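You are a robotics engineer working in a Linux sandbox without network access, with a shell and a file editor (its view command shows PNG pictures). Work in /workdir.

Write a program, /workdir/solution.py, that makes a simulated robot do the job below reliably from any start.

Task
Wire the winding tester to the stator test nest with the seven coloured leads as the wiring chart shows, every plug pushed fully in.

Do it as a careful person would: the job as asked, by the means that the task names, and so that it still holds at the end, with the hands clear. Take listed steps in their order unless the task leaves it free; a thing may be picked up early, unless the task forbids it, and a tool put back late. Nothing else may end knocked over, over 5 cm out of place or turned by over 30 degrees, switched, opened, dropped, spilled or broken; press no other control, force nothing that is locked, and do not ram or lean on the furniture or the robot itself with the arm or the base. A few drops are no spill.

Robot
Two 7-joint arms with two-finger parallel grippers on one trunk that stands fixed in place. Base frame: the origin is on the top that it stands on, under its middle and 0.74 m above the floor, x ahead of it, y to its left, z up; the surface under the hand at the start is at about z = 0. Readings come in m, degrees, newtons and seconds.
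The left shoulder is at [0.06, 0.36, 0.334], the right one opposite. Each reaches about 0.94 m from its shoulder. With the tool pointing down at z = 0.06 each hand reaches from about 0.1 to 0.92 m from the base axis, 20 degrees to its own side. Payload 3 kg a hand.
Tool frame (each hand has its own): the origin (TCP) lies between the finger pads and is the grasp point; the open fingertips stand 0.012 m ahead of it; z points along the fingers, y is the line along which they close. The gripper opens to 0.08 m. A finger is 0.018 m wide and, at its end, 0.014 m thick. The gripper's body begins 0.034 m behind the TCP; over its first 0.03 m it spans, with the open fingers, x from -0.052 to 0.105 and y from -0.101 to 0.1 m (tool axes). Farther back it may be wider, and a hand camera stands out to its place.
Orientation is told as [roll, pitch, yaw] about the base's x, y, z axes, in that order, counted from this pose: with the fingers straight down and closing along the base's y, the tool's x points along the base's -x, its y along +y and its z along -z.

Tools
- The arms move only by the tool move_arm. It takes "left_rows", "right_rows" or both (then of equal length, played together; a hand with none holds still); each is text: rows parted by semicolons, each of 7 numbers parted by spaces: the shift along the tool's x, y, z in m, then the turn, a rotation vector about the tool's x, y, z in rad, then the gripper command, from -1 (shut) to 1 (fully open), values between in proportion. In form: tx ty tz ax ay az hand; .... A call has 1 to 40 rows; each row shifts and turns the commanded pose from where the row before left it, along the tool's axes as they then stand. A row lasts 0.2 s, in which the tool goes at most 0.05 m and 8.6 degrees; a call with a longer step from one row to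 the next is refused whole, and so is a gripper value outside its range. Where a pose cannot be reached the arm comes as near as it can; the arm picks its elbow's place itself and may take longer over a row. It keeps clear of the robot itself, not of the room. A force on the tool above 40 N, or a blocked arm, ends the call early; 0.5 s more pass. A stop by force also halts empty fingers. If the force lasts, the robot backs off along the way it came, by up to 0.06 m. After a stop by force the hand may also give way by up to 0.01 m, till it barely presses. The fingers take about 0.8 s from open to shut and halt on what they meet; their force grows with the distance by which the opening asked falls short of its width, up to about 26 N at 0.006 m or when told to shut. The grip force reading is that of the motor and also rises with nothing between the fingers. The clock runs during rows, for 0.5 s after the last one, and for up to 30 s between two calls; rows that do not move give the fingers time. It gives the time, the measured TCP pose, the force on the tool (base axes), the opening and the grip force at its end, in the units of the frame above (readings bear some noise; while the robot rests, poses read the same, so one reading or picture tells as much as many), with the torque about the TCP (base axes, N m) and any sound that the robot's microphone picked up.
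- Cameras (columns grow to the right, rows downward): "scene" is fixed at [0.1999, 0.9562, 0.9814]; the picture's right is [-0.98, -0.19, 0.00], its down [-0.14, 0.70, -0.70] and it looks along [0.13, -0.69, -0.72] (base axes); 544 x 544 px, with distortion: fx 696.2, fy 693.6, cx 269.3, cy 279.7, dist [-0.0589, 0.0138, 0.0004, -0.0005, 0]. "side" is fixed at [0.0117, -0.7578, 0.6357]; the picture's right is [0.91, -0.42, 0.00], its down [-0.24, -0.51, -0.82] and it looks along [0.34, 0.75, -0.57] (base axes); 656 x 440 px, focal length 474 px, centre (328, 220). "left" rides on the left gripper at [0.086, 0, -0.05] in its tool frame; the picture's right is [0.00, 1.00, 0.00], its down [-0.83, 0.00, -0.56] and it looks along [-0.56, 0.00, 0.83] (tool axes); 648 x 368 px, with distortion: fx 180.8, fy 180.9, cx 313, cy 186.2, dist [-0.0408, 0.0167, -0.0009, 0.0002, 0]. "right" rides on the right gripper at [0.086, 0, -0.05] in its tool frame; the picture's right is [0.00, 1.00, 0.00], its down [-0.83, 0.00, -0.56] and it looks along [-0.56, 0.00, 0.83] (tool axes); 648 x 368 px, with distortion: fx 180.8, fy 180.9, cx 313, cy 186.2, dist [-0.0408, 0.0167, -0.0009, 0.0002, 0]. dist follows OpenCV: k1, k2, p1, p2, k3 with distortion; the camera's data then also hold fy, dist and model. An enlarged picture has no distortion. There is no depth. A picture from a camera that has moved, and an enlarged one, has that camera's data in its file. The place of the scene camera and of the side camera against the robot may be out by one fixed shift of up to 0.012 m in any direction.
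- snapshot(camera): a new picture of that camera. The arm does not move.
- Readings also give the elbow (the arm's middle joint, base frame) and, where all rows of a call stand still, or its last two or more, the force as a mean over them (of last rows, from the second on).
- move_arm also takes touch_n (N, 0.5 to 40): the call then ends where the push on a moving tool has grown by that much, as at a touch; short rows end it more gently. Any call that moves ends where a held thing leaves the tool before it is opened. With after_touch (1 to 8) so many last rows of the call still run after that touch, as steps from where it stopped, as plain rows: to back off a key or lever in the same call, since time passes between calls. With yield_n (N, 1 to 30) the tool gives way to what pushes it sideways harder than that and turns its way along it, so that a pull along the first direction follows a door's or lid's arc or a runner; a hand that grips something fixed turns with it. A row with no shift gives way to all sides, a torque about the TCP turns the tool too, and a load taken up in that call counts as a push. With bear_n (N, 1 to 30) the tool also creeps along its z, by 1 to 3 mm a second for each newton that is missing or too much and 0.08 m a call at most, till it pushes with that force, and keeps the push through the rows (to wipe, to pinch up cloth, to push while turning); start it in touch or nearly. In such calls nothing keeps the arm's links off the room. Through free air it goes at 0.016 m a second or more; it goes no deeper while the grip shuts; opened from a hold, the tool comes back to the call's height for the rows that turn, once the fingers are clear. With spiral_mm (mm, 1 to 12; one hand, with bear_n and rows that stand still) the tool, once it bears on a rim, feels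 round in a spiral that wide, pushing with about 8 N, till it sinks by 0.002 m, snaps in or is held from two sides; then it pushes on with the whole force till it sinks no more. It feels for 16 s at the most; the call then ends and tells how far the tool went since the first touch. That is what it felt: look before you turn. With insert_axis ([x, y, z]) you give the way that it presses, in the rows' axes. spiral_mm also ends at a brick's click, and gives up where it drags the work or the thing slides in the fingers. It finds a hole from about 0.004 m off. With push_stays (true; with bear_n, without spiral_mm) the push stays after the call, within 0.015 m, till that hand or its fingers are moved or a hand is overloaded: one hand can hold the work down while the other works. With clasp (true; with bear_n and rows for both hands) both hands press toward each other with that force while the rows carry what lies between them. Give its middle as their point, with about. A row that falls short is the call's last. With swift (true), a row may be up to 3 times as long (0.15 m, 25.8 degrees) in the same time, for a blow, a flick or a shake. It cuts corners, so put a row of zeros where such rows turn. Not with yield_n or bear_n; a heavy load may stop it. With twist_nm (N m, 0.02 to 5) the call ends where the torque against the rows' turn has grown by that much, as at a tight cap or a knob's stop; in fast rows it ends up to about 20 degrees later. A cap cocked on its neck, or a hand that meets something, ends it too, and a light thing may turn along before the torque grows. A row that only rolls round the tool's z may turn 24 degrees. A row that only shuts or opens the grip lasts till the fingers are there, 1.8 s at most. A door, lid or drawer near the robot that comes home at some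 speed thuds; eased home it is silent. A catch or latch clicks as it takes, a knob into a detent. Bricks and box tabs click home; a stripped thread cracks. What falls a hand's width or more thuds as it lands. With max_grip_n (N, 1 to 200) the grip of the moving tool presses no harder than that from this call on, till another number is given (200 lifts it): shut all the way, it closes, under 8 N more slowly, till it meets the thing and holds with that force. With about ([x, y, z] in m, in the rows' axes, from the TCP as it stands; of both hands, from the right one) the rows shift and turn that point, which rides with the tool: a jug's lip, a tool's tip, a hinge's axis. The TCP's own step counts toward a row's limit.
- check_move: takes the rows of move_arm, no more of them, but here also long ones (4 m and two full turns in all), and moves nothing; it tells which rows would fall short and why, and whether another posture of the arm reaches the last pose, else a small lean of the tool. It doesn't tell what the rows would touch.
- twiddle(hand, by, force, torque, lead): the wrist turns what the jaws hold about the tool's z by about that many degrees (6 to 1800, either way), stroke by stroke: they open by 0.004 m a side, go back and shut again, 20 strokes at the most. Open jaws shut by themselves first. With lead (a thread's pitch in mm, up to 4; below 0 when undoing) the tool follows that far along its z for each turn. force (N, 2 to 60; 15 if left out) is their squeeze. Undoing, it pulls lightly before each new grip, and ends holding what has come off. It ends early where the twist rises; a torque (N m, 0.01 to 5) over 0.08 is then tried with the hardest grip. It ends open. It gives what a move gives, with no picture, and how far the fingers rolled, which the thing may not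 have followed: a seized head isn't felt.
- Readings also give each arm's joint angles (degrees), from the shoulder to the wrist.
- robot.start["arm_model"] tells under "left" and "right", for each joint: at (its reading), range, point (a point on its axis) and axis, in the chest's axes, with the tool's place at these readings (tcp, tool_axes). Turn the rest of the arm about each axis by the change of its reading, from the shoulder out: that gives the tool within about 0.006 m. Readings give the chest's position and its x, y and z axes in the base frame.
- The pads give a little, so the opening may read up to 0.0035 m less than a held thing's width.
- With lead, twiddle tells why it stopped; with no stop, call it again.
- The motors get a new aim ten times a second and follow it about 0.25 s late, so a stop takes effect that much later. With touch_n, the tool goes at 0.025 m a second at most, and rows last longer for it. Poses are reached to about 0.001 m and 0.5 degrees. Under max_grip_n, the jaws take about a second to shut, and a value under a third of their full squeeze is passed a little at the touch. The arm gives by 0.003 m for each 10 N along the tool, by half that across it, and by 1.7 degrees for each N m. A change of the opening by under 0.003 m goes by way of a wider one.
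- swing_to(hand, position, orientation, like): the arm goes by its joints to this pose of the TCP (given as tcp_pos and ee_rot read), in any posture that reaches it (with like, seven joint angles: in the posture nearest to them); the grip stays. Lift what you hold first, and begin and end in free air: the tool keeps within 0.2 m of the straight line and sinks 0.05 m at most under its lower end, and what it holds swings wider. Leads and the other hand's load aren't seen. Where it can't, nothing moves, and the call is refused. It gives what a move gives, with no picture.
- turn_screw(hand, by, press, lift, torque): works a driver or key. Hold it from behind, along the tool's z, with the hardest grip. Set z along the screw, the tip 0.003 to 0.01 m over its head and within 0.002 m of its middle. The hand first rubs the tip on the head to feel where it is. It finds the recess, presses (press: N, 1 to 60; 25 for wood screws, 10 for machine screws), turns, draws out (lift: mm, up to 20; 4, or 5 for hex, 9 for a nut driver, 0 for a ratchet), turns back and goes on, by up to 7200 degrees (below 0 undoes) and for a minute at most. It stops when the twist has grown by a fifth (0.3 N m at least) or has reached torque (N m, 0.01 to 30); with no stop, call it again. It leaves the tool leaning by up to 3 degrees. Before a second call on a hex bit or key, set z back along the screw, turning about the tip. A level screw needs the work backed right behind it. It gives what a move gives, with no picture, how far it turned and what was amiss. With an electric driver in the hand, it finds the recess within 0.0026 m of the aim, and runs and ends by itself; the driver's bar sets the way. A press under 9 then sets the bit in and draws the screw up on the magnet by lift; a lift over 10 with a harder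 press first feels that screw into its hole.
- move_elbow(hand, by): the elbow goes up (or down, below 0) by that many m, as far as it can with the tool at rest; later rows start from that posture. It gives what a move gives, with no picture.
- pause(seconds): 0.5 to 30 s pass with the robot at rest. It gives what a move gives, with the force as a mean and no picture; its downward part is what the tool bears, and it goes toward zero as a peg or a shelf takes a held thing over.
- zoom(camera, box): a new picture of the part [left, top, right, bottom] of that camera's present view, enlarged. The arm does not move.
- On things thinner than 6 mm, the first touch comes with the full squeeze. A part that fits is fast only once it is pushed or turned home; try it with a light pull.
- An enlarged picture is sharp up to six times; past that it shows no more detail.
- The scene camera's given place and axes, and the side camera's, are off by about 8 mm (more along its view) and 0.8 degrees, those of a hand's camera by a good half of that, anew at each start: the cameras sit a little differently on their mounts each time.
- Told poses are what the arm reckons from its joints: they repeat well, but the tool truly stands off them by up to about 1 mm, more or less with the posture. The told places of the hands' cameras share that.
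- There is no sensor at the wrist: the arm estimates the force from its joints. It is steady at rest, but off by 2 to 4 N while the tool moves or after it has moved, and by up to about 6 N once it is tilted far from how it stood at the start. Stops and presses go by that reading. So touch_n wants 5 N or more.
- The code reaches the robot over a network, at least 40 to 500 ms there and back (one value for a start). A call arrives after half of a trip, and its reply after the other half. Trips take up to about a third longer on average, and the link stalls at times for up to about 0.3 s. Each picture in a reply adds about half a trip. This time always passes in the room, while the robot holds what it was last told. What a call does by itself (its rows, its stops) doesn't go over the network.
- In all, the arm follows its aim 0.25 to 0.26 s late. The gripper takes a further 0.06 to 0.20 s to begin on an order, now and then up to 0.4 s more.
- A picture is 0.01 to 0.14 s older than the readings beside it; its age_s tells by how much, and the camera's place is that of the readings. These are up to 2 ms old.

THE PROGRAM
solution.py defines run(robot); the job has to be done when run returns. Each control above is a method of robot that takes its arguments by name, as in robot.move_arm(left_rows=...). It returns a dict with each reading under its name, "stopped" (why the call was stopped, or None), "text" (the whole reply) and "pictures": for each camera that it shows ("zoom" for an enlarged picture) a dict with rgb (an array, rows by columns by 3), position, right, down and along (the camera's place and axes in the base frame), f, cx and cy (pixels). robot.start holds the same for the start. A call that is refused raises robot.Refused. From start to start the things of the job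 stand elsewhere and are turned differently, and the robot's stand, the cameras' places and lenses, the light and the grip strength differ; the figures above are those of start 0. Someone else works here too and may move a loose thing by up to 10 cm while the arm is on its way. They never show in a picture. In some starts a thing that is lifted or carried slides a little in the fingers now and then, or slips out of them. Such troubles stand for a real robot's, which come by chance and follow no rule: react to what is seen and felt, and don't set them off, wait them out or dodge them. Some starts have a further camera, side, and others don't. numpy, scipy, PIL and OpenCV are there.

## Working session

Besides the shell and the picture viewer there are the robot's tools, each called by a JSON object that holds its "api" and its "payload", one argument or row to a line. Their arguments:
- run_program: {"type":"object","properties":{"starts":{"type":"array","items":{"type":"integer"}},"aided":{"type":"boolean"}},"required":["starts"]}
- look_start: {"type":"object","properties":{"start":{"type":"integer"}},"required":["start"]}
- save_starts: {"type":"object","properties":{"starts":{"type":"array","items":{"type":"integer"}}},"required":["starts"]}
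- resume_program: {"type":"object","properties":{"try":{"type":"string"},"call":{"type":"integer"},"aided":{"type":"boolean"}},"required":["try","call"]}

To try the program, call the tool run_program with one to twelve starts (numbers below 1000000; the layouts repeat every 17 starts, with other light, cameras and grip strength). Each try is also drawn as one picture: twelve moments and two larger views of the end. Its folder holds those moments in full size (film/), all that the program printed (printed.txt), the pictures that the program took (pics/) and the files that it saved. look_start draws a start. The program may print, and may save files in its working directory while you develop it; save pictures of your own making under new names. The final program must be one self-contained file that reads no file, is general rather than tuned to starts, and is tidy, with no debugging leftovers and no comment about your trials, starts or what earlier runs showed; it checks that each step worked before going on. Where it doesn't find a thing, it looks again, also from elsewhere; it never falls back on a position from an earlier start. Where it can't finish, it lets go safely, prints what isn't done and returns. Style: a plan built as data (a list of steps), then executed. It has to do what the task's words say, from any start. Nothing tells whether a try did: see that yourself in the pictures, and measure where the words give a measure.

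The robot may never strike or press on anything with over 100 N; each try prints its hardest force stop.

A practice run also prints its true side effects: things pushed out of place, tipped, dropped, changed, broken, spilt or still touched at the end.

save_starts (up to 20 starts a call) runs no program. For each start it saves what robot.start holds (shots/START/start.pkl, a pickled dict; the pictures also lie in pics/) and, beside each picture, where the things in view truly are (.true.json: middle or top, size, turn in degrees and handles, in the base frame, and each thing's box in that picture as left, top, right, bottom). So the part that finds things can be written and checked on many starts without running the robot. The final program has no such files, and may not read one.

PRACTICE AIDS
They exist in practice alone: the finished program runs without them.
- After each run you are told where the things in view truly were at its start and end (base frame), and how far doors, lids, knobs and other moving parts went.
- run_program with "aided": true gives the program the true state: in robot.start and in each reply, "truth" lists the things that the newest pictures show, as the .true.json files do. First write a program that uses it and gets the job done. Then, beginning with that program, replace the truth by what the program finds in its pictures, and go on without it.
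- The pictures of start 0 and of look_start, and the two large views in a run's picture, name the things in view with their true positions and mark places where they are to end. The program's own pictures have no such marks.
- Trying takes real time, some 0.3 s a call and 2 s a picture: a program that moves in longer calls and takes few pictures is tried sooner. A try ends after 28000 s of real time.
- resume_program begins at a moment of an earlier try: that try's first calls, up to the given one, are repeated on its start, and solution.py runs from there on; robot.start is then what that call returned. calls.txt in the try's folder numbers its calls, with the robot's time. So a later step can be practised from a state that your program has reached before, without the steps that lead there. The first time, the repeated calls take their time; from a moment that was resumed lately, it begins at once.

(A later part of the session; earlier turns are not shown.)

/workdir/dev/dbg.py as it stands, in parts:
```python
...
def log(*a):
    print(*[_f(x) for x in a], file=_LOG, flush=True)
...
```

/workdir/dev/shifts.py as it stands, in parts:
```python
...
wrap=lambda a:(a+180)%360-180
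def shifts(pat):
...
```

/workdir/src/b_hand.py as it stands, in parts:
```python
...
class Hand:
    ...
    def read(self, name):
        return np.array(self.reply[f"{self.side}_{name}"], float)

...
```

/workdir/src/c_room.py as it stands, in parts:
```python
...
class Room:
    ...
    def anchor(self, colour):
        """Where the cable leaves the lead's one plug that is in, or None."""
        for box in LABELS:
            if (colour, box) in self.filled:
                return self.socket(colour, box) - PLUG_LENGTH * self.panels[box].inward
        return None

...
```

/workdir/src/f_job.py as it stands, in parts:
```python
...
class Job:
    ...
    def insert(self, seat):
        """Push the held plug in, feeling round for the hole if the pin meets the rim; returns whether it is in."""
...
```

```bash
cd /workdir; cat > /tmp/sh2.py <<'EOF'
import sys,re,glob; sys.path.insert(0,'/workdir/dev')
from shifts import *
S=[]
for pat in ('018_*','019_*','020_*'):
    for s in shifts(pat):
        if s['spread'] or s['n']!=1 or 'ahead' not in s: continue
        L=open(f"/workdir/runs/{pat[:4]}start{s['run']}/log.txt").read().split('\n')
        col=None; anchor=None
        for l in L[:s['line']]:
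            if l.startswith('=='): col=l.split()[1]
            if l.startswith('release') and col==s['col'] and anchor is None: anchor=[0.403,float(re.findall(r'-?\d+\.\d+',l)[1])]
        if anchor is None: continue
        d=np.array(s['aim'])-anchor; s['dist']=np.hypot(*d); s['rad']=np.degrees(np.arctan2(d[1],d[0])); s['off']=wrap(s['yaw']-s['rad'])
        b=s['before'][0]; s['bd']=np.hypot(b[0]-anchor[0],b[1]-anchor[1]); s['turn']=wrap(s['yaw']-b[2]); s['miss']=np.hypot(s['ahead'],s['side']); s['id']=pat[:3]+s['run']
        S.append(s)
print(len(S))
def tab(T,key,edges):
    for lo,hi in zip(edges,edges[1:]):
        U=[s for s in T if lo<=abs(s[key])<hi]
        if U: print('  ',key,lo,hi,'n',len(U),'ok',sum(s['res']=='hover' for s in U),'|dyaw|',np.round(np.percentile([abs(s['dyaw']) for s in U],[50,80])),'miss',np.round(np.percentile([s['miss'] for s in U],[50,80]),3))
for name,T in (('plug',[s for s in S if s['len']<.04]),('short',[s for s in S if .04<s['len']<.16]),('long',[s for s in S if s['len']>=.16])):
    print(name,len(T)); tab(T,'dist',[0,.2,.25,.3,.35,.4,.6]); tab(T,'off',[0,15,30,45,70,181]); tab(T,'turn',[0,15,30,45,70,181])
T=[s for s in S if .04<s['len']<.16]
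A=np.array([[s['off'],s['turn'],s['turn']*(0.45-s['dist'])] for s in T]); y=np.array([s['dyaw'] for s in T])
for cols in ([0],[1],[0,1],[2],[0,2]):
    c=np.linalg.lstsq(A[:,cols],np.clip(y,-90,90),rcond=None)[0]; print(cols,c,np.std(y),np.percentile(abs(y-A[:,cols]@c),[50,80]))
EOF
python3 /tmp/sh2.py; grep -h -A3 '^== [a-z]* [0-9]' runs/0{19,20}_*/log.txt | grep -B1 '^shift' | grep '^lies' | awk '{b=$3;o=$4; k=(b<0.03?"b0":(b<0.08?"b1":"b2")) (o<0.06?"o0":(o<0.12?"o1":"o2")); c[k]++} END{for(k in c) print k,c[k]}' | sort
```

```text
246
plug 77
   dist 0 0.2 n 14 ok 6 |dyaw| [23. 55.] miss [0.011 0.044]
   dist 0.2 0.25 n 9 ok 5 |dyaw| [37. 45.] miss [0.007 0.024]
   dist 0.25 0.3 n 17 ok 10 |dyaw| [31. 51.] miss [0.012 0.023]
   dist 0.3 0.35 n 9 ok 9 |dyaw| [16. 21.] miss [0.014 0.021]
   dist 0.35 0.4 n 5 ok 3 |dyaw| [18. 26.] miss [0.025 0.06 ]
   dist 0.4 0.6 n 23 ok 23 |dyaw| [10. 14.] miss [0.01  0.013]
   off 0 15 n 20 ok 18 |dyaw| [10. 18.] miss [0.012 0.019]
   off 15 30 n 17 ok 14 |dyaw| [15. 32.] miss [0.013 0.047]
   off 30 45 n 13 ok 9 |dyaw| [19. 51.] miss [0.015 0.026]
   off 45 70 n 15 ok 9 |dyaw| [26. 42.] miss [0.006 0.011]
   off 70 181 n 12 ok 6 |dyaw| [24. 52.] miss [0.01  0.037]
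   turn 0 15 n 31 ok 25 |dyaw| [14. 24.] miss [0.008 0.014]
   turn 15 30 n 24 ok 18 |dyaw| [17. 41.] miss [0.012 0.023]
   turn 30 45 n 9 ok 4 |dyaw| [37. 57.] miss [0.017 0.033]
   turn 45 70 n 11 ok 8 |dyaw| [17. 50.] miss [0.037 0.051]
   turn 70 181 n 2 ok 1 |dyaw| [39. 49.] miss [0.01  0.013]
short 143
   dist 0 0.2 n 11 ok 5 |dyaw| [51. 61.] miss [0.049 0.075]
   dist 0.2 0.25 n 15 ok 7 |dyaw| [45. 52.] miss [0.027 0.048]
   dist 0.25 0.3 n 25 ok 11 |dyaw| [32. 61.] miss [0.04  0.067]
   dist 0.3 0.35 n 28 ok 15 |dyaw| [40. 62.] miss [0.038 0.08 ]
   dist 0.35 0.4 n 39 ok 18 |dyaw| [22. 35.] miss [0.034 0.06 ]
   dist 0.4 0.6 n 25 ok 22 |dyaw| [13. 27.] miss [0.021 0.032]
   off 0 15 n 41 ok 19 |dyaw| [34. 52.] miss [0.046 0.073]
   off 15 30 n 63 ok 36 |dyaw| [24. 54.] miss [0.025 0.051]
   off 30 45 n 24 ok 12 |dyaw| [32. 51.] miss [0.027 0.054]
   off 45 70 n 9 ok 7 |dyaw| [40. 51.] miss [0.027 0.043]
   off 70 181 n 6 ok 4 |dyaw| [14. 30.] miss [0.043 0.063]
   turn 0 15 n 49 ok 40 |dyaw| [22. 31.] miss [0.023 0.045]
   turn 15 30 n 34 ok 16 |dyaw| [32. 53.] miss [0.041 0.059]
   turn 30 45 n 23 ok 8 |dyaw| [25. 52.] miss [0.033 0.062]
   turn 45 70 n 25 ok 10 |dyaw| [38. 63.] miss [0.041 0.081]
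   turn 70 181 n 12 ok 4 |dyaw| [48. 65.] miss [0.056 0.063]
long 26
   dist 0 0.2 n 3 ok 2 |dyaw| [ 78. 117.] miss [0.066 0.119]
   dist 0.2 0.25 n 8 ok 0 |dyaw| [55. 78.] miss [0.058 0.17 ]
   dist 0.25 0.3 n 7 ok 3 |dyaw| [32. 76.] miss [0.102 0.118]
   dist 0.3 0.35 n 3 ok 0 |dyaw| [40. 40.] miss [0.014 0.037]
   dist 0.35 0.4 n 4 ok 0 |dyaw| [13. 17.] miss [0.036 0.04 ]
   dist 0.4 0.6 n 1 ok 1 |dyaw| [6. 6.] miss [0.029 0.029]
   off 0 15 n 18 ok 4 |dyaw| [44. 85.] miss [0.047 0.106]
   off 15 30 n 4 ok 1 |dyaw| [ 8. 13.] miss [0.033 0.046]
   off 70 181 n 4 ok 1 |dyaw| [22. 50.] miss [0.09  0.135]
   turn 0 15 n 4 ok 1 |dyaw| [ 9. 15.] miss [0.043 0.057]
   turn 15 30 n 5 ok 1 |dyaw| [11. 18.] miss [0.037 0.039]
   turn 30 45 n 5 ok 0 |dyaw| [40. 42.] miss [0.038 0.14 ]
   turn 45 70 n 5 ok 1 |dyaw| [25. 59.] miss [0.057 0.103]
   turn 70 181 n 7 ok 3 |dyaw| [ 83. 114.] miss [0.103 0.153]
[0] [0.55428832] 39.70913697206516 [20.03493785 48.15134754]
[1] [-0.52909314] 39.70913697206516 [23.68051716 39.79681618]
[0, 1] [ 0.3502155  -0.42672081] 39.70913697206516 [19.44733411 40.57895382]
[2] [-2.94529445] 39.70913697206516 [24.06430115 43.02165034]
[0, 2] [ 0.3473368  -2.24358559] 39.70913697206516 [20.74241181 42.34101733]
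b0o0 121
b0o1 5
b0o2 1
b1o0 41
b1o1 3
b1o2 4
b2o0 34
b2o1 9
b2o2 1
```

```bash
cd /workdir; ls; ls src dev keep; wc -l src/*.py; cat dev/build.sh
```

```text
__pycache__
dev
keep
pics
runs
shots
solution.py
src
start0
dev:
at.py
base.py
build.sh
cal.py
dbg.py
ends.py
exp.py
exp2.py
exp3.py
fake.py
fake2.py
gapsev.py
held.py
looks.py
mont.py
off.py
runinfo.py
sheds.py
shifts.py
show.sh
util.py

keep:
src011
src018
src019
src020
v009.py
v011.py
v018.py
v019.py
v020.py

src:
a_head.py
b_hand.py
c_room.py
d_map.py
f_job.py
  238 src/a_head.py
  168 src/b_hand.py
  107 src/c_room.py
  223 src/d_map.py
  726 src/f_job.py
 1462 total
#!/bin/bash
# build.sh [final]
cd /workdir
if [ "$1" = final ]; then cat src/*.py | grep -v '#dbg$' > solution.py; else cat src/*.py dev/dbg.py > solution.py; fi
python3 -m py_compile solution.py && wc -l solution.py
```

```bash
cd /workdir; cat src/a_head.py
```

```text
"""Wire the winding tester to the stator test nest with the seven coloured leads."""
from contextlib import suppress
from dataclasses import dataclass, replace
from itertools import islice, product

import cv2
import numpy as np
from scipy import ndimage
from scipy.optimize import least_squares
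from scipy.spatial.transform import Rotation

# The wiring chart (lead, tester socket, nest socket) and the socket labels from left to right.
CHART = [
    ("red", "A", "U1"),
    ("yellow", "B", "V1"),
    ("blue", "C", "W1"),
    ("white", "D", "U2"),
    ("black", "E", "V2"),
    ("orange", "F", "W2"),
    ("green", "EARTH", "FRAME"),
]
LABELS = {
    "tester": ["A", "B", "C", "D", "E", "F", "EARTH"],
    "nest": ["U1", "V1", "W1", "FRAME", "W2", "U2", "V2"],
}
COLOURS = [row[0] for row in CHART]

# Sizes of the things, in metres.
SOCKET_PITCH, SOCKET_HEIGHT, COLLAR_RADIUS = 0.032, 0.045, 0.0088
BOX_HALF_WIDTH, BOX_HEIGHT = 0.125, {"tester": 0.100, "nest": 0.086}
PLUG_RADIUS, PIN_LENGTH, BODY_LENGTH, PLUG_LENGTH, CABLE_LENGTH = 0.0065, 0.014, 0.032, 0.046, 0.48
LEAD_LENGTH = CABLE_LENGTH + 2 * PLUG_LENGTH

UP, LEVEL = np.array([0.0, 0.0, 1.0]), np.array([1.0, 1.0, 0.0])


class Trouble(Exception):
    """A step did not work out."""


def label(colour, box):
    """The label of the socket that the chart gives a lead on a box."""
    return CHART[COLOURS.index(colour)][1 if box == "tester" else 2]


def heading(yaw):
    """The level unit vector at a yaw in degrees."""
    return np.stack([np.cos(np.radians(yaw)), np.sin(np.radians(yaw)), np.zeros_like(yaw, float)], -1)


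def bearing(vector):
    """The yaw in degrees of a vector."""
    return np.degrees(np.arctan2(vector[..., 1], vector[..., 0]))


def wrap(angle):
    return (angle + 180.0) % 360.0 - 180.0


def ramp(value, low, high):
    """0 at `low`, rising evenly to 1 at `high`."""
    return np.clip((value - low) / (high - low), 0, 1)


def turn(roll, pitch, yaw):
    return Rotation.from_euler("xyz", [roll, pitch, yaw], degrees=True).as_matrix()


# ---------------------------------------------------------------- cameras

class View:
    """An enlarged hand-camera picture; `mount` is that camera's shift and turn on its mount."""

    def __init__(self, picture, mount, tool, opening):
        self.picture, self.tool, self.opening = picture, tool, opening
        self.rgb = np.asarray(picture["rgb"], np.float32)
        self.f = picture["f"]
        self.centre = np.array([picture["cx"], picture["cy"]]) - 0.5
        self.set_mount(mount)

    def set_mount(self, mount):
        told = np.array([self.picture[k] for k in ("right", "down", "along")], float).T
        self.axes = told @ Rotation.from_rotvec(mount[3:]).as_matrix()
        self.position = np.asarray(self.picture["position"], float) + told @ mount[:3]

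    def project(self, points):
        local = (np.asarray(points) - self.position) @ self.axes
        return self.f * local[..., :2] / np.maximum(local[..., 2:], 1e-6) + self.centre

    def sees(self, points, margin=1.0):
        pixels = self.project(points)
        size = np.array(self.rgb.shape[1::-1]) - 1
        return np.all((pixels >= margin) & (pixels <= size - margin), axis=-1)

    def behind_hand(self, points):
        """Whether the camera's own fingers or palm may hide the points."""
        eye, ray = (self.position - self.tool.at) @ self.tool.axes, (points - self.position) @ self.tool.axes
        _, y, z = np.moveaxis(eye + ray * ((0.009 - eye[0]) / np.minimum(ray[..., :1], -1e-6)), -1, 0)
        aside = abs(y) - self.opening / 2
        return (z < -0.026) | ((z < 0.0145) & (aside > -0.002 - 0.1 * self.opening) & (aside < 0.018 - np.minimum(z, 0)))

    def sample(self, points, image=None):
        """Picture values at a two-dimensional array of points in space."""
        pixels = np.clip(self.project(points), -9, 9999).astype(np.float32)
        return cv2.remap(self.rgb if image is None else image, pixels, None, cv2.INTER_LINEAR,
                         borderMode=cv2.BORDER_REPLICATE)


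# ---------------------------------------------------------------- the two socket panels

# The mix of the colour channels in which a collar is darker than either panel.
COLLAR_CONTRAST = np.array([0, 1.4, -0.4], np.float32)


@dataclass
class Panel:
    """A row of seven sockets: the middle one's mouth and the yaw of the way in."""
    middle: np.ndarray
    yaw: float

    @property
    def inward(self):
        return heading(self.yaw)

    @property
    def left(self):
        return heading(self.yaw + 90)

    def socket(self, index):
        return self.middle + np.multiply.outer(3 - np.asarray(index), self.left) * SOCKET_PITCH


def find_rows(view):
    """Roughly place the two likeliest rows of seven dark collars in the picture, as (score, panel)."""
    step = 0.002
    xs, ys = np.arange(0.28, 0.64, step), np.arange(-0.65, 0.65, step)
    grid = np.stack([*np.meshgrid(xs, ys, indexing="ij"), np.full((len(xs), len(ys)), SOCKET_HEIGHT)], -1)
    logs = np.log(cv2.GaussianBlur(view.rgb, (0, 0), 0.8) + 4) @ COLLAR_CONTRAST
    rays = [np.array([0, np.cos(a), np.sin(a)]) for a in np.radians([0, 45, 135, 180, 225, 270, 315])]
    rim = np.min([view.sample(grid + 0.012 * ray, logs) - view.sample(grid + 0.0058 * ray, logs) for ray in rays], 0)
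    collar = ndimage.maximum_filter(np.tanh(np.maximum(rim / 0.25, -0.2)) * view.sees(grid), (3, 1))
    yaws, found = np.arange(-24.0, 24.1, 1.5), []
    rows = np.array([np.mean([np.roll(collar, np.rint(k * SOCKET_PITCH / step * heading(yaw + 90)[:2]).astype(int), (0, 1))
                              for k in range(-3, 4)], axis=0) for yaw in yaws])
    while len(found) < 2 and rows.max() > 0.25:
        best = np.unravel_index(rows.argmax(), rows.shape)
        found.append((rows[best], Panel(grid[best[1:]], yaws[best[0]])))
        rows[:, np.linalg.norm(grid - grid[best[1:]], axis=-1) < 0.21] = 0
    return found


def whole_rows(view):
    """The rows in the picture that show just seven evenly spaced collars, as (panel, sights)."""
    for _, rough in find_rows(view):
        guesses, chains = rough.socket(np.arange(-5, 11.1, 0.5)), []
        for guess in guesses[view.sees(guesses, 6)]:
            if (collar := find_collar(view, rough, guess, 0.012)) is not None:
                spacing = np.linalg.norm(collar - chains[-1][-1]) / SOCKET_PITCH if chains else np.inf
                if spacing > 1.25:
                    chains.append([collar])
                elif spacing > 0.75:
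                    chains[-1].append(collar)
        for chain in chains:
            if len(chain) == 7:
                yield Panel(chain[3] * LEVEL + SOCKET_HEIGHT * UP, rough.yaw), list(enumerate(view.project(chain)))


def greenness(view, panel):
    """How green the panel is between its collars."""
    return np.median(np.log(view.sample(panel.socket(np.arange(0.5, 6))[None]) + 4) @ [-0.5, 1, -0.5])


def find_collar(view, panel, guess, reach):
    """The middle of the collar within `reach` of `guess`, on the panel's plane, or None."""
    step = 0.0003
    half = int((COLLAR_RADIUS + reach + 0.002) / step)
    span = np.arange(-half, half + 1) * step
    grid = guess + span[None, :, None] * panel.left + span[:, None, None] * UP
    patch = cv2.GaussianBlur(np.log(view.sample(grid) + 4) @ COLLAR_CONTRAST, (0, 0), 1.5)
    gx, gy = (cv2.Sobel(patch, cv2.CV_32F, *d) / 8 * view.sees(grid, 3) for d in ((1, 0), (0, 1)))
    angles = np.linspace(0, 2 * np.pi, 48, endpoint=False)
    rays, radius, n = np.stack([np.cos(angles), np.sin(angles)], 1), COLLAR_RADIUS / step, int(reach / step)
    votes = np.zeros((2 * n + 1, 2 * n + 1))
    for (c, s), (u, v) in zip(rays, np.rint(rays * radius).astype(int) + half):
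        window = np.s_[v - n:v + n + 1, u - n:u + n + 1]
        votes += np.clip(gx[window] * c + gy[window] * s - abs(gy[window] * c - gx[window] * s), 0, 0.04)
    middle = np.array(np.unravel_index(votes.argmax(), votes.shape)[::-1]) + half - n
    offsets = np.arange(-5.5, 4.6, 0.25)
    at = middle + rays[:, None] * (radius + offsets)[:, None]
    slope = sum(ndimage.map_coordinates(g, [at[..., 1], at[..., 0]], order=1) * rays[:, k:k + 1]
                for k, g in enumerate((gx, gy)))
    weight = np.maximum(slope - 0.6 * slope.max(1, keepdims=True), 0) + 1e-9
    edge, strong = weight @ offsets / weight.sum(1), slope.max(1) > 0.014
    good, ring = strong & (abs(edge - np.median(edge)) < 2.5), np.c_[rays, np.ones(len(rays))]
    for _ in range(3):
        if good.sum() < 30:
            return None
        fit = np.linalg.lstsq(ring[good], edge[good], rcond=None)[0]
        good = strong & (abs(edge - ring @ fit) < 1.3)
    u, v = (middle + fit[:2] - half) * step
    return guess + u * panel.left + v * UP


def sight_sockets(view, panel, reach, indices=range(7)):
    """The sockets that show in the picture, as (index, pixel) pairs."""
    sights = []
    for index in indices:
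        if view.sees(panel.socket(index), 6):
            middle = find_collar(view, panel, panel.socket(index), reach)
            if middle is not None:
                sights.append((index, view.project(middle)))
    return sights


def adjust(sightings, panels):
    """Fit both panels and both camera mounts to (side, view, box, sights) records.

    Returns the panels, the mounts and the typical misfit in metres.
    """
    def unpack(x):
        fitted = {box: Panel(panels[box].middle * LEVEL + [x[k], x[k + 1], SOCKET_HEIGHT + x[6]],
                             panels[box].yaw + np.degrees(x[k + 2])) for box, k in (("tester", 0), ("nest", 3))}
        return fitted, {"left": x[7:13], "right": x[13:19]}

    def misfits(x):
        fitted, mounts = unpack(x)
        out = []
        for side, view, box, sights in sightings:
            view.set_mount(mounts[side])
            points = fitted[box].socket([index for index, _ in sights])
            depth = (points - view.position) @ view.axes[:, 2:]
            out.append(((view.project(points) - [pixel for _, pixel in sights]) * depth / view.f).ravel())
        return np.concatenate(out)

    spread = np.array([0.05, 0.05, 0.3] * 2 + [0.0005] + [0.003, 0.003, 0.006, 0.006, 0.006, 0.006] * 2)
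    x = least_squares(lambda x: np.r_[misfits(x) / 0.0007, x / spread], np.zeros(19), x_scale=spread,
                      loss="soft_l1", f_scale=1.5).x
    return *unpack(x), float(np.sqrt(np.mean(misfits(x) ** 2)))
```

```bash
cd /workdir; cat src/b_hand.py src/c_room.py
```

```text
# ---------------------------------------------------------------- arms

TOOL_DOWN = np.diag([-1.0, 1.0, -1.0])
SHOULDER = {"left": np.array([0.06, 0.36, 0.334]), "right": np.array([0.06, -0.36, 0.334])}
SIGN = {"left": 1, "right": -1}
OTHER = {"left": "right", "right": "left"}
FULL_OPENING = 0.08


@dataclass
class Pose:
    """A tool pose; a negative pitch points the fingers ahead, along the yaw."""
    at: np.ndarray
    yaw: float = 0.0
    pitch: float = 0.0
    roll: float = 0.0

    def __post_init__(self):
        self.at = np.array(self.at, float)

    @property
    def axes(self):
        return turn(self.roll, self.pitch, self.yaw) @ TOOL_DOWN

    def moved(self, shift):
        return replace(self, at=self.at + shift)

    def at_height(self, z):
        return replace(self, at=[self.at[0], self.at[1], z])

    def apart(self, other):
        """How far another pose is, a degree of yaw counting as 3 mm."""
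        return max(np.linalg.norm(other.at - self.at), 0.003 * abs(wrap(other.yaw - self.yaw)))

    def steps_to(self, goal, step, angle):
        """The poses on the straight way to the goal, at most `step` and `angle` apart."""
        angles = np.array([self.yaw, self.pitch, self.roll])
        swing = [goal.yaw, goal.pitch, goal.roll] - angles
        count = int(max(np.linalg.norm(goal.at - self.at) / step, np.linalg.norm(swing) / angle)) + 1
        return [Pose(self.at + share * (goal.at - self.at), *angles + share * swing)
                for share in np.arange(1, count + 1) / count]


class Hand:
    """One arm with its gripper and camera."""

    def __init__(self, robot, side):
        self.robot, self.side, self.sign = robot, side, SIGN[side]
        self.reply, self.camera = robot.start, robot.start["pictures"][side]
        self.mount = np.zeros(6)
        self.opening = FULL_OPENING
        tool = self.pose
        self.lens_axes = tool.axes.T @ np.array([self.camera[k] for k in ("right", "down", "along")], float).T
        self.lens_place = tool.axes.T @ (self.camera["position"] - tool.at)

    def read(self, name):
        return np.array(self.reply[f"{self.side}_{name}"], float)

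    @property
    def pose(self):
        roll, pitch, yaw = self.read("ee_rot")
        return self.unwound(Pose(self.read("tcp_pos"), yaw, pitch, roll))

    def wrist(self, pose):
        """The wrist's distance from the shoulder, and the yaw in the middle of the last joint's range."""
        wrist = pose.at - 0.207 * pose.axes[:, 2] - SHOULDER[self.side]
        return np.linalg.norm(wrist), bearing(wrist) - 45 * self.sign

    def unwound(self, pose):
        """The same pose, its yaw shifted by whole turns to lie within the last joint's range."""
        middle = self.wrist(pose)[1]
        return replace(pose, yaw=middle + wrap(pose.yaw - middle))

    def strain(self, pose):
        """0 for a pose in the middle of the arm's range, 1 and more for one at its ends."""
        distance, middle = self.wrist(pose)
        return max((0.42 - distance) / 0.14, (distance - 0.66) / 0.115, (abs(wrap(pose.yaw - middle)) - 100) / 52, 0)

    def steps(self, path, step, angle):
        """The first pose of the path and the poses on its way through the others."""
        poses = [self.unwound(path[0])]
        for goal in path[1:]:
            poses += poses[-1].steps_to(self.unwound(goal), step, angle)
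        return poses

    def rows(self, path, step, angle):
        """The rows that take the tool from where it is along the path."""
        poses, grip = self.steps([self.pose, *path], step, angle), 2 * self.opening / FULL_OPENING - 1
        rows = [[*now.axes.T @ (then.at - now.at), *Rotation.from_matrix(now.axes.T @ then.axes).as_rotvec(), grip]
                for now, then in zip(poses, poses[1:])]
        return [" ".join(f"{value:.6f}" for value in row) for row in rows]

    def can(self, *path):
        """Whether the arm can follow the path, as far as its joints and the robot's own body go."""
        try:
            reply = self.robot.check_move(**{f"{self.side}_rows": ";".join(self.rows(path, 0.2, 40))})
        except self.robot.Refused:
            return False
        if "fall short" in reply["text"]: log("cannot", reply["text"][:150], path[-1])  #dbg
        return "fall short" not in reply["text"]

    def play(self, rows, **options):
        """Run the rows; returns why the arm stopped early, or None."""
        for first in range(0, len(rows), 40):
            self.reply = self.robot.move_arm(**{f"{self.side}_rows": ";".join(rows[first:first + 40])}, **options)
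            if "limit" in str(self.reply["stopped"]): log("LIMIT", callers(), self.pose, self.read("ft_force"))  #dbg
            if self.reply["stopped"]:
                return self.reply["stopped"]
        return None

    def move(self, *path, step=0.045, angle=7.5, **options):
        """Follow the path as far as it goes."""
        return self.play(self.rows(path, step, angle), **options)

    def go(self, *path, **options):
        """Follow the path to its end; after a light tug, try twice more from where the tool stopped."""
        for _ in range(3):
            start, stopped = self.pose, self.move(*path, **options)
            if not stopped and self.pose.apart(path[-1]) < 0.012:
                return
            log("short", callers(), self.pose, path[-1], self.read("joint angles"), self.read("ft_force"), str(stopped)[:90])  #dbg
            if "as much as was asked" not in str(stopped):
                break
            legs = [min(map(self.pose.apart, self.steps(leg, 0.01, 3))) for leg in zip((start, *path), path)]
            path = path[np.argmin(legs):]
        raise Trouble(f"the {self.side} arm stopped: {stopped or 'out of reach'}")

    def swing(self, goal):
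        """To a pose in free air by the joints, which brings the elbow up and untwists the wrist."""
        middle = self.wrist(goal)[1] + 45 * self.sign
        like = [-middle, 0, 0, 130, 0, 50 + goal.pitch, self.unwound(goal).yaw - middle]
        try:
            self.reply = self.robot.swing_to(hand=self.side, position=list(goal.at), like=like,
                                             orientation=[goal.roll, goal.pitch, goal.yaw])
        except self.robot.Refused:
            log("swing refused")  #dbg
            self.go(goal)
        if np.linalg.norm(self.pose.at - goal.at) > 0.012:
            raise Trouble(f"the {self.side} arm stopped: {self.reply['stopped']}")

    def grip(self, opening):
        self.opening = opening
        self.move(self.pose)
        return float(self.read("width"))

    def release_pressing(self, shift, opening):
        """Open while pressing on by `shift`, so that the fingers cannot draw the thing back."""
        goal = self.pose.moved(shift)
        rows = self.rows([goal, goal, goal], 0.0015, 5)
        self.opening = opening
        if self.play(rows + self.rows([self.pose], 1, 5)):
            self.grip(opening)

    def look(self, target, zoom):
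        """An enlarged picture with the target as near its middle as the camera's field allows."""
        pose, camera = self.pose, self.camera
        ray = (pose.axes.T @ (target - pose.at) - self.lens_place) @ self.lens_axes
        ray = ray[:2] / max(ray[2], 1e-3)
        size = np.array(camera["rgb"].shape[1::-1])
        half = size / zoom / 2
        middle = np.clip(camera["f"] * ray + [camera["cx"], camera["cy"]], half, size - half)
        box = [int(round(value)) for value in (*(middle - half), *(middle + half))]
        reply = self.robot.zoom(camera=self.side, box=box)
        self.truth = reply.get("truth", [])  #dbg
        log_look(self, target)  #dbg
        return View(reply["pictures"]["zoom"], self.mount, pose, float(self.read("width")))


# ---------------------------------------------------------------- what the hands must keep clear of

def box_points(xs, ys, zs, spacing=0.012):
    """Points on the faces of a box."""
    spans = [np.linspace(low, high, int((high - low) / spacing) + 2) for low, high in (xs, ys, zs)]
    points = np.stack(np.meshgrid(*spans), -1).reshape(-1, 3)
    return points[((points == points.min(0)) | (points == points.max(0))).any(1)]


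# The hand in its tool's axes: palm, the block before it, camera, wrist and fingers.
HAND_POINTS = np.concatenate([
    box_points((-0.021, 0.021), (-0.103, 0.103), (-0.110, -0.034)),
    box_points((-0.052, -0.028), (-0.019, 0.019), (-0.085, -0.045)),
    box_points((0.078, 0.110), (-0.016, 0.016), (-0.087, -0.052)),
    box_points((-0.044, 0.044), (-0.09, 0.09), (-0.17, -0.115), 0.03),
    box_points((-0.009, 0.009), (-0.028, 0.028), (-0.034, 0.012)),
])


@dataclass
class Solid:
    """An upright block on the bench, its half sizes grown by `radius` all round."""
    middle: np.ndarray
    yaw: float
    half: tuple
    top: float
    radius: float = 0.0

    def distance(self, points):
        local = (points - self.middle) @ heading(self.yaw + np.array([0, 90])).T
        aside = np.linalg.norm(np.maximum(abs(local) - self.half, 0), axis=-1) - self.radius
        return np.hypot(np.maximum(aside, 0), np.maximum(points[..., 2] - self.top, 0))

    def outline(self, z):
        angles = np.arange(11.25, 360, 22.5)
        corners = np.sign(heading(angles)[:, :2]) * self.half @ heading(self.yaw + np.array([0, 90]))
        return self.middle * LEVEL + corners + self.radius * heading(self.yaw + angles) + z * UP


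# The robot's mast with its bracket, and the arms' feet with the berth that the arms keep from them.
ROBOT_SOLIDS = [Solid(np.array([-0.06, 0, 0]), 0, (0.145, 0.035), 0.13), Solid(np.array([-0.03, 0, 0]), 0, (0, 0), 2, 0.06),
                *(Solid(shoulder, 0, (0, 0), 0.45, 0.105) for shoulder in SHOULDER.values())]


class Room:
    """The two boxes, the plugs that are in, and the robot's own feet."""

    def __init__(self, panels, connected=()):
        self.panels = panels
        self.filled = set(product(connected, LABELS))
        self.front = Panel((panels["tester"].middle + panels["nest"].middle) / 2 * LEVEL,
                           (panels["tester"].yaw + panels["nest"].yaw) / 2)
        self.boxes = [Solid(panel.middle + 0.08 * panel.inward, panel.yaw, (0.08, BOX_HALF_WIDTH), BOX_HEIGHT[box])
                      for box, panel in panels.items()]
        self.stator = Solid(panels["nest"].middle + 0.075 * panels["nest"].inward, 0, (0, 0), 0.152, 0.056)
        self.behind = Solid(self.place(0.625, 0), self.front.yaw, (0.5, 1), 0.4)

    def place(self, depth, aside, z=0.0):
        """The point so far behind the panels' line and to the left of its middle."""
        return (self.front.middle + np.multiply.outer(depth, self.front.inward)
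                + np.multiply.outer(aside, self.front.left) + z * UP)

    def depth(self, points):
        return (points - self.front.middle) @ self.front.inward

    def aside(self, points):
        return (points - self.front.middle) @ self.front.left

    def socket(self, colour, box):
        return self.panels[box].socket(LABELS[box].index(label(colour, box)))

    def open_boxes(self, colour):
        return [box for box in LABELS if (colour, box) not in self.filled]

    def anchor(self, colour):
        """Where the cable leaves the lead's one plug that is in, or None."""
        for box in LABELS:
            if (colour, box) in self.filled:
                return self.socket(colour, box) - PLUG_LENGTH * self.panels[box].inward
        return None

    def plugs(self, length):
        return [Solid(self.socket(colour, box) - length / 2 * self.panels[box].inward, self.panels[box].yaw,
                      (length / 2, PLUG_RADIUS), SOCKET_HEIGHT + PLUG_RADIUS) for colour, box in sorted(self.filled)]

    def hiders(self):
        """The corner points of each thing that hides bench or could be taken for a loose lead."""
        blocks = [*self.boxes, *(replace(box, middle=box.middle + 0.004 * heading(box.yaw), top=0.01,
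                                         half=(0.078, BOX_HALF_WIDTH + 0.018)) for box in self.boxes),
                  replace(ROBOT_SOLIDS[0], top=0.02),
                  *(Solid(shoulder - [0.1, 0, 0], 0, (0.095, 0.005), 0.02, 0.088) for shoulder in SHOULDER.values())]
        return ([np.r_[block.outline(0.004), block.outline(block.top)] for block in blocks]
                + [np.r_[plug.outline(plug.top - 2 * PLUG_RADIUS), plug.outline(plug.top)]
                   for plug in self.plugs(BODY_LENGTH + 0.006)])

    def distance(self, points):
        """From each point to the nearest obstacle."""
        solids = [*self.boxes, self.stator, self.behind, *ROBOT_SOLIDS]
        if self.depth(points).max() > -0.12:
            solids += self.plugs(PLUG_LENGTH + 0.012)
        return np.min([solid.distance(points) for solid in solids], axis=0)

    def clearance(self, *poses):
        """The hand's least distance from an obstacle in these poses."""
        return self.distance(np.array([pose.at + HAND_POINTS @ pose.axes.T for pose in poses])).min()
```

```bash
cd /workdir; cat src/d_map.py
```

```text
# ---------------------------------------------------------------- the leads on the bench

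TRACE_STEP = 0.008
# A plug's half width by the distance behind the rear of its body.
PLUG_OUTLINE = np.array([(-4.2, 6.6), (-0.1, 4.6), (0, 3.7), (9.9, 2.6), (10, 2)]) / 1000


@dataclass
class Plug:
    """A plug: the middle of the face that the pin stands on, and the way the pin points."""
    colour: str
    face: np.ndarray
    yaw: float
    score: float = 1.0

    def point(self, ahead):
        return self.face + ahead * heading(self.yaw)


def lead_colours(rgb, bench):
    """How surely each pixel shows each lead colour (0 to 1), judged against the bare bench."""
    logs = np.log(rgb + 6) - np.log(bench + 6)
    light = logs.mean(-1)
    warm, green = logs[..., 0] - logs[..., 2], logs[..., 1] - (logs[..., 0] + logs[..., 2]) / 2
    chroma, hue = np.hypot(warm, 1.15 * green), np.degrees(np.arctan2(1.15 * green, warm))
    hues = {"red": (-75, -14), "orange": (-14, 13), "yellow": (13, 60), "green": (70, 155), "blue": (158, 225)}
    shares = {name: ramp(chroma, *((0.14, 0.32) if name == "green" else (0.2, 0.5))) * ((hue - low) % 360 < high - low)
              for name, (low, high) in hues.items()}
    plain = ramp(chroma, 0.45, 0.3) * (1 - shares["green"])
    shares["white"] = ramp(light, 0.08, 0.26) * plain
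    shares["black"] = ramp(-light - 0.8 * warm, 0.32, 0.56) * plain
    return {name: share.astype(np.float32) for name, share in shares.items()}


def disc(width):
    """A round kernel about so many cells wide."""
    return cv2.getStructuringElement(cv2.MORPH_ELLIPSE, (int(width) | 1,) * 2)


def plug_gap(view, panel, socket, colour):
    """How far the rear of a plug seen from above stands out beyond its place; None for an empty socket."""
    step, seated = 0.00015, BODY_LENGTH + 0.002
    backs, asides = np.arange(0.018, 0.063, step), np.arange(-0.02, 0.02, step)
    patch = view.sample(socket - backs[:, None, None] * panel.inward + asides[:, None] * panel.left)
    bench = np.median(patch[backs > 0.025][:, abs(asides) > 0.012], axis=(0, 1))
    if lead_colours(patch[backs < 0.028][:, abs(abs(asides) - 0.0043) < 0.0008], bench)[colour].mean() < 0.35:
        return None

    def slopes(image, half_width):
        both = [ndimage.gaussian_filter(image, 1.5, order) for order in ((1, 0), (0, 1))]
        return np.dstack(both)[:, abs(asides) < half_width].astype(np.float32)

    # The outline places the plug roughly, the step at the rear of its body exactly.
    shape = ramp(np.interp(backs - seated, *PLUG_OUTLINE.T)[:, None] - abs(asides), -step / 2, step / 2)
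    model = slopes(shape, 0.008)[abs(backs - seated) < 0.012]
    fit = np.linalg.norm([cv2.matchTemplate(slopes(np.log(channel + 6), 0.011), model, cv2.TM_CCORR)
                          for channel in patch.transpose(2, 0, 1)], axis=0)
    row, column = np.unravel_index(fit.argmax(), fit.shape)
    rims = patch[:, abs(abs(asides - (column - fit.shape[1] // 2) * step) - 0.0042) < 0.0006]
    edge = np.linalg.norm(ndimage.gaussian_filter1d(rims, 2, axis=0, order=1), axis=-1).mean(1)
    edge *= abs(backs - backs[row] - 0.0116) < 0.0015
    weight = np.maximum(edge - 0.6 * edge.max(), 0) + 1e-9
    return weight @ backs / weight.sum() - seated


def hanging_side(view, room, colours):
    """The side (1 or -1 along the tool's y) on which one of these leads hangs on the open fingers, or 0.

    So near the camera its cable shows against the bench as thick as a plug, and much longer.
    """
    pixels = np.stack(np.meshgrid(*map(np.arange, view.rgb.shape[1::-1])), -1)
    rays = np.dstack([(pixels - view.centre) / view.f, np.ones(pixels.shape[:2])]) @ view.axes.T
    spots = view.position - rays * view.position[2] / np.minimum(rays[..., 2:], -0.01)
    near = np.min([room.distance(spots[::4, ::4] * (1 - share) + share * view.position) for share in (0, 0.2, 0.4)], axis=0)
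    bench = ((cv2.resize(near, pixels.shape[1::-1]) > 0.012) & ~view.behind_hand(spots)
             & (spots[..., 0] > -0.05) & (abs(room.aside(spots)) < 0.56))
    if not bench.any():
        return 0
    shares = lead_colours(view.rgb, np.median(view.rgb[bench], axis=0))
    for colour in colours:
        own = (shares[colour] * bench > 0.5).astype(np.uint8)
        thick, broad = (cv2.morphologyEx(own, cv2.MORPH_OPEN, disc(view.f * size)) for size in (0.03, 0.16))
        cable = thick & ~cv2.dilate(broad, disc(view.f * 0.1))
        for outline in cv2.findContours(cable, cv2.RETR_LIST, cv2.CHAIN_APPROX_NONE)[0]:
            if cv2.minEnclosingCircle(outline)[1] > 0.135 * view.f:
                return 1 if outline[..., 0].mean() > view.project(view.tool.at)[0] else -1
    return 0


def bare_bench(rgb, seen, step):
    """The colour of the bench without the leads at each place, shadows included."""
    size, stride = seen.shape[::-1], max(1, round(0.003 / step))
    rgb, seen = rgb[::stride, ::stride], seen[::stride, ::stride]
    tint = np.log(rgb + 6) - np.log(np.median(rgb[seen], axis=0) + 6)
    use = seen & (np.ptp(tint, axis=-1) < 0.2)
    for _ in range(2):
        nearest = ndimage.distance_transform_edt(~use, return_distances=False, return_indices=True)
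        smooth = cv2.medianBlur(np.clip(rgb[tuple(nearest)], 0, 255).astype(np.uint8), 15).astype(np.float32)
        use = use & (abs(np.log((rgb + 6) / (smooth + 6)).mean(-1)) < 0.12)
    return cv2.resize(cv2.blur(smooth, (3, 3)), size)


class Map:
    """A patch of the bench as seen from above, put together from hand-camera pictures."""

    def __init__(self, views, room, middle, half, step):
        self.views, self.low, self.step = views, middle[:2] - half, step
        xs, ys = (self.low[k] + np.arange(0, 2 * half[k], step) for k in (0, 1))
        self.grid = np.stack([*np.meshgrid(xs, ys, indexing="ij"), np.full((len(xs), len(ys)), PLUG_RADIUS)], -1)
        self.shares = {colour: np.zeros(self.grid.shape[:2], np.float32) for colour in COLOURS}
        self.rgb = np.zeros(self.grid.shape, np.float32)  #dbg
        nearest = np.full(self.grid.shape[:2], np.inf)
        for view in views:
            hidden = np.zeros(nearest.shape, np.uint8)
            for corners in room.hiders():
                cells = np.rint((self.flatten(corners, view)[:, :2] - self.low) / step)[:, ::-1].astype(np.int32)
                cv2.fillConvexPoly(hidden, cv2.convexHull(cells), 1)
            seen = (hidden == 0) & view.sees(self.grid) & ~view.behind_hand(self.grid)
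            if seen.mean() < 0.05:
                raise Trouble("the camera does not show the bench")
            rgb, distance = view.sample(self.grid), np.linalg.norm(self.grid - view.position, axis=-1)
            better = seen & (distance < nearest)
            nearest[better] = distance[better]
            self.rgb[better] = rgb[better]  #dbg
            for colour, share in lead_colours(rgb, bare_bench(rgb, seen, step)).items():
                self.shares[colour][better] = share[better]
        self.seen = np.isfinite(nearest)
        self.clutter = np.max(list(self.shares.values()), axis=0)
        # The glossy top of a black plug can be as light as the bench.
        black = self.shares["black"]
        black += np.maximum(cv2.morphologyEx(black, cv2.MORPH_CLOSE, disc(0.007 / step)) - self.clutter, 0)
        self.clutter = np.maximum(self.clutter, black)

    def flatten(self, points, view=None):
        """Where points above the bench show on the map."""
        view = view or min(self.views, key=lambda view: np.linalg.norm(view.position - points))
        rays = points - view.position
        return view.position + rays * (PLUG_RADIUS - view.position[2]) / np.minimum(rays[..., 2:], -0.01)

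    def others(self, colour):
        """Where there is anything but that lead or bare bench."""
        rest = np.max([share for name, share in self.shares.items() if name != colour], axis=0)
        width = 2 * int(0.0015 / self.step) + 1
        rest *= 1 - cv2.dilate(self.shares[colour], np.ones((width, width), np.uint8))
        return np.maximum(ramp(rest, 0.3, 0.7), 0.3 * ~self.seen).astype(np.float32)

    def bulky(self, colour):
        """Where there is something thicker than a cable, but for that lead."""
        return np.max([cv2.morphologyEx(share, cv2.MORPH_OPEN, disc(0.0075 / self.step))
                       for name, share in self.shares.items() if name != colour], axis=0)

    def at(self, image, points):
        cells = np.moveaxis((np.asarray(points)[..., :2] - self.low) / self.step, -1, 0)
        return ndimage.map_coordinates(image, cells, order=1)

    def mean(self, image, places, yaws, ahead, aside):
        """The mean over a grid, given in mm, that is laid at each place and yaw."""
        along, across = (heading(np.atleast_1d(yaws) + a)[:, None, None] / 1000 for a in (0, 90))
        offsets = np.asarray(ahead)[:, None, None] * along + np.asarray(aside)[None, :, None] * across
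        return self.at(image, np.atleast_2d(places)[:, None, None] + offsets).mean((1, 2))

    def plug_scores(self, colour, covered, middles, yaws):
        """How like a plug the map looks about the middles of plug bodies with these yaws."""
        own, along = self.shares[colour], range(-14, 15, 4)

        def mean(image, ahead, aside):
            return self.mean(image, middles, yaws, ahead, aside)

        body = np.minimum(mean(covered, along, [-4.5, -2.5]), mean(covered, along, [2.5, 4.5]))
        return (body * np.minimum(1, 2 * mean(own, along, [-3, 0, 3]))
                - 0.5 * mean(own, along, [-10.5, -9, 9, 10.5])
                - 0.5 * mean(own, [19.5, 22, 25, 32, 36, 40], [-4, -2.5, 2.5, 4])
                + 0.2 * (mean(covered, [13, 15], [-4, 0, 4]) - mean(own, [17.5, 19], [-4, 4]) - 1)
                + 0.4 * (mean(covered, [-20, -23, -26, -29, -32, -36], [-1, 0, 1]) - 1))

    def plugs(self, colour, most):
        """The likeliest plugs of a colour, the best first."""
        width = int(0.009 / self.step) | 1
        solid = cv2.blur(self.shares[colour], (width, width))
        stride = max(1, round(0.003 / self.step))
        places = self.grid[::stride, ::stride][solid[::stride, ::stride] > 0.6]
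        places = places[np.argsort(-self.at(solid, places))[:1200]]
        if not len(places):
            return []
        yaws, covered = np.arange(0, 360, 12.0), np.maximum(self.shares[colour], 0.45 * self.clutter)
        places, yaws = np.repeat(places, len(yaws), 0), np.tile(yaws, len(places))
        scores, found = self.plug_scores(colour, covered, places, yaws), []
        while len(found) < most and scores.max() > 0.25:
            place, yaw = places[scores.argmax()], yaws[scores.argmax()]
            for scale in (1.0, 0.5, 0.25):
                dx, dy, da = (a.ravel() * scale for a in np.mgrid[-2:3, -2:3, -2:3])
                near, turns = place + np.stack([dx, dy, 0 * dx], 1) * 0.0012, yaw + 3 * da
                fine = self.plug_scores(colour, covered, near, turns)
                weight = np.exp((fine - fine.max()) / 0.01)
                place, yaw = weight @ near / weight.sum(), weight @ turns / weight.sum()
            found.append(Plug(colour, place + BODY_LENGTH / 2 * heading(yaw), wrap(yaw), float(fine.max())))
            scores[np.linalg.norm(places - place + 0.008 * heading(yaw), axis=1) < 0.024] = -1
        return sorted((plug for plug in found if plug.score > 0.45), key=lambda plug: -plug.score)

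    def trace(self, colour, start, yaw):
        """A cable's course from a point and direction on, in even steps, for as far as it shows."""
        own = cv2.dilate(self.shares[colour], np.ones((3, 3), np.uint8))
        worth = np.maximum(np.maximum(own, 0.4 * self.clutter), 0.35 * ~self.seen) - 0.5
        turns = np.array([-30, -20, -12, -6, 0, 6, 12, 20, 30.0])
        paths, yaws, sums = (start * LEVEL)[None, None], np.array([yaw]), np.zeros(1)
        best, best_sum = paths[0], 0.0
        for _ in range(int(CABLE_LENGTH / TRACE_STEP)):
            yaws = (yaws[:, None] + turns).ravel()
            paths, way = np.repeat(paths, len(turns), 0), TRACE_STEP * heading(yaws)
            gain = sum(self.at(worth, paths[:, -1] + share * way) for share in (0.33, 0.67, 1)) / 3
            sums = (sums[:, None] - 0.2 * (turns / 30) ** 2).ravel() + gain
            paths = np.concatenate([paths, (paths[:, -1] + way)[:, None]], 1)
            order = np.argsort(-sums)
            cells = np.rint(np.c_[paths[order, -1] / 0.002, yaws[order] / 15])
            keep = order[np.sort(np.unique(cells, axis=0, return_index=True)[1])[:60]]
            paths, yaws, sums = paths[keep], yaws[keep], sums[keep]
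            if sums[0] > best_sum:
                best, best_sum = paths[0], sums[0]
            elif sums[0] < best_sum - 3:
                break
        return best
```

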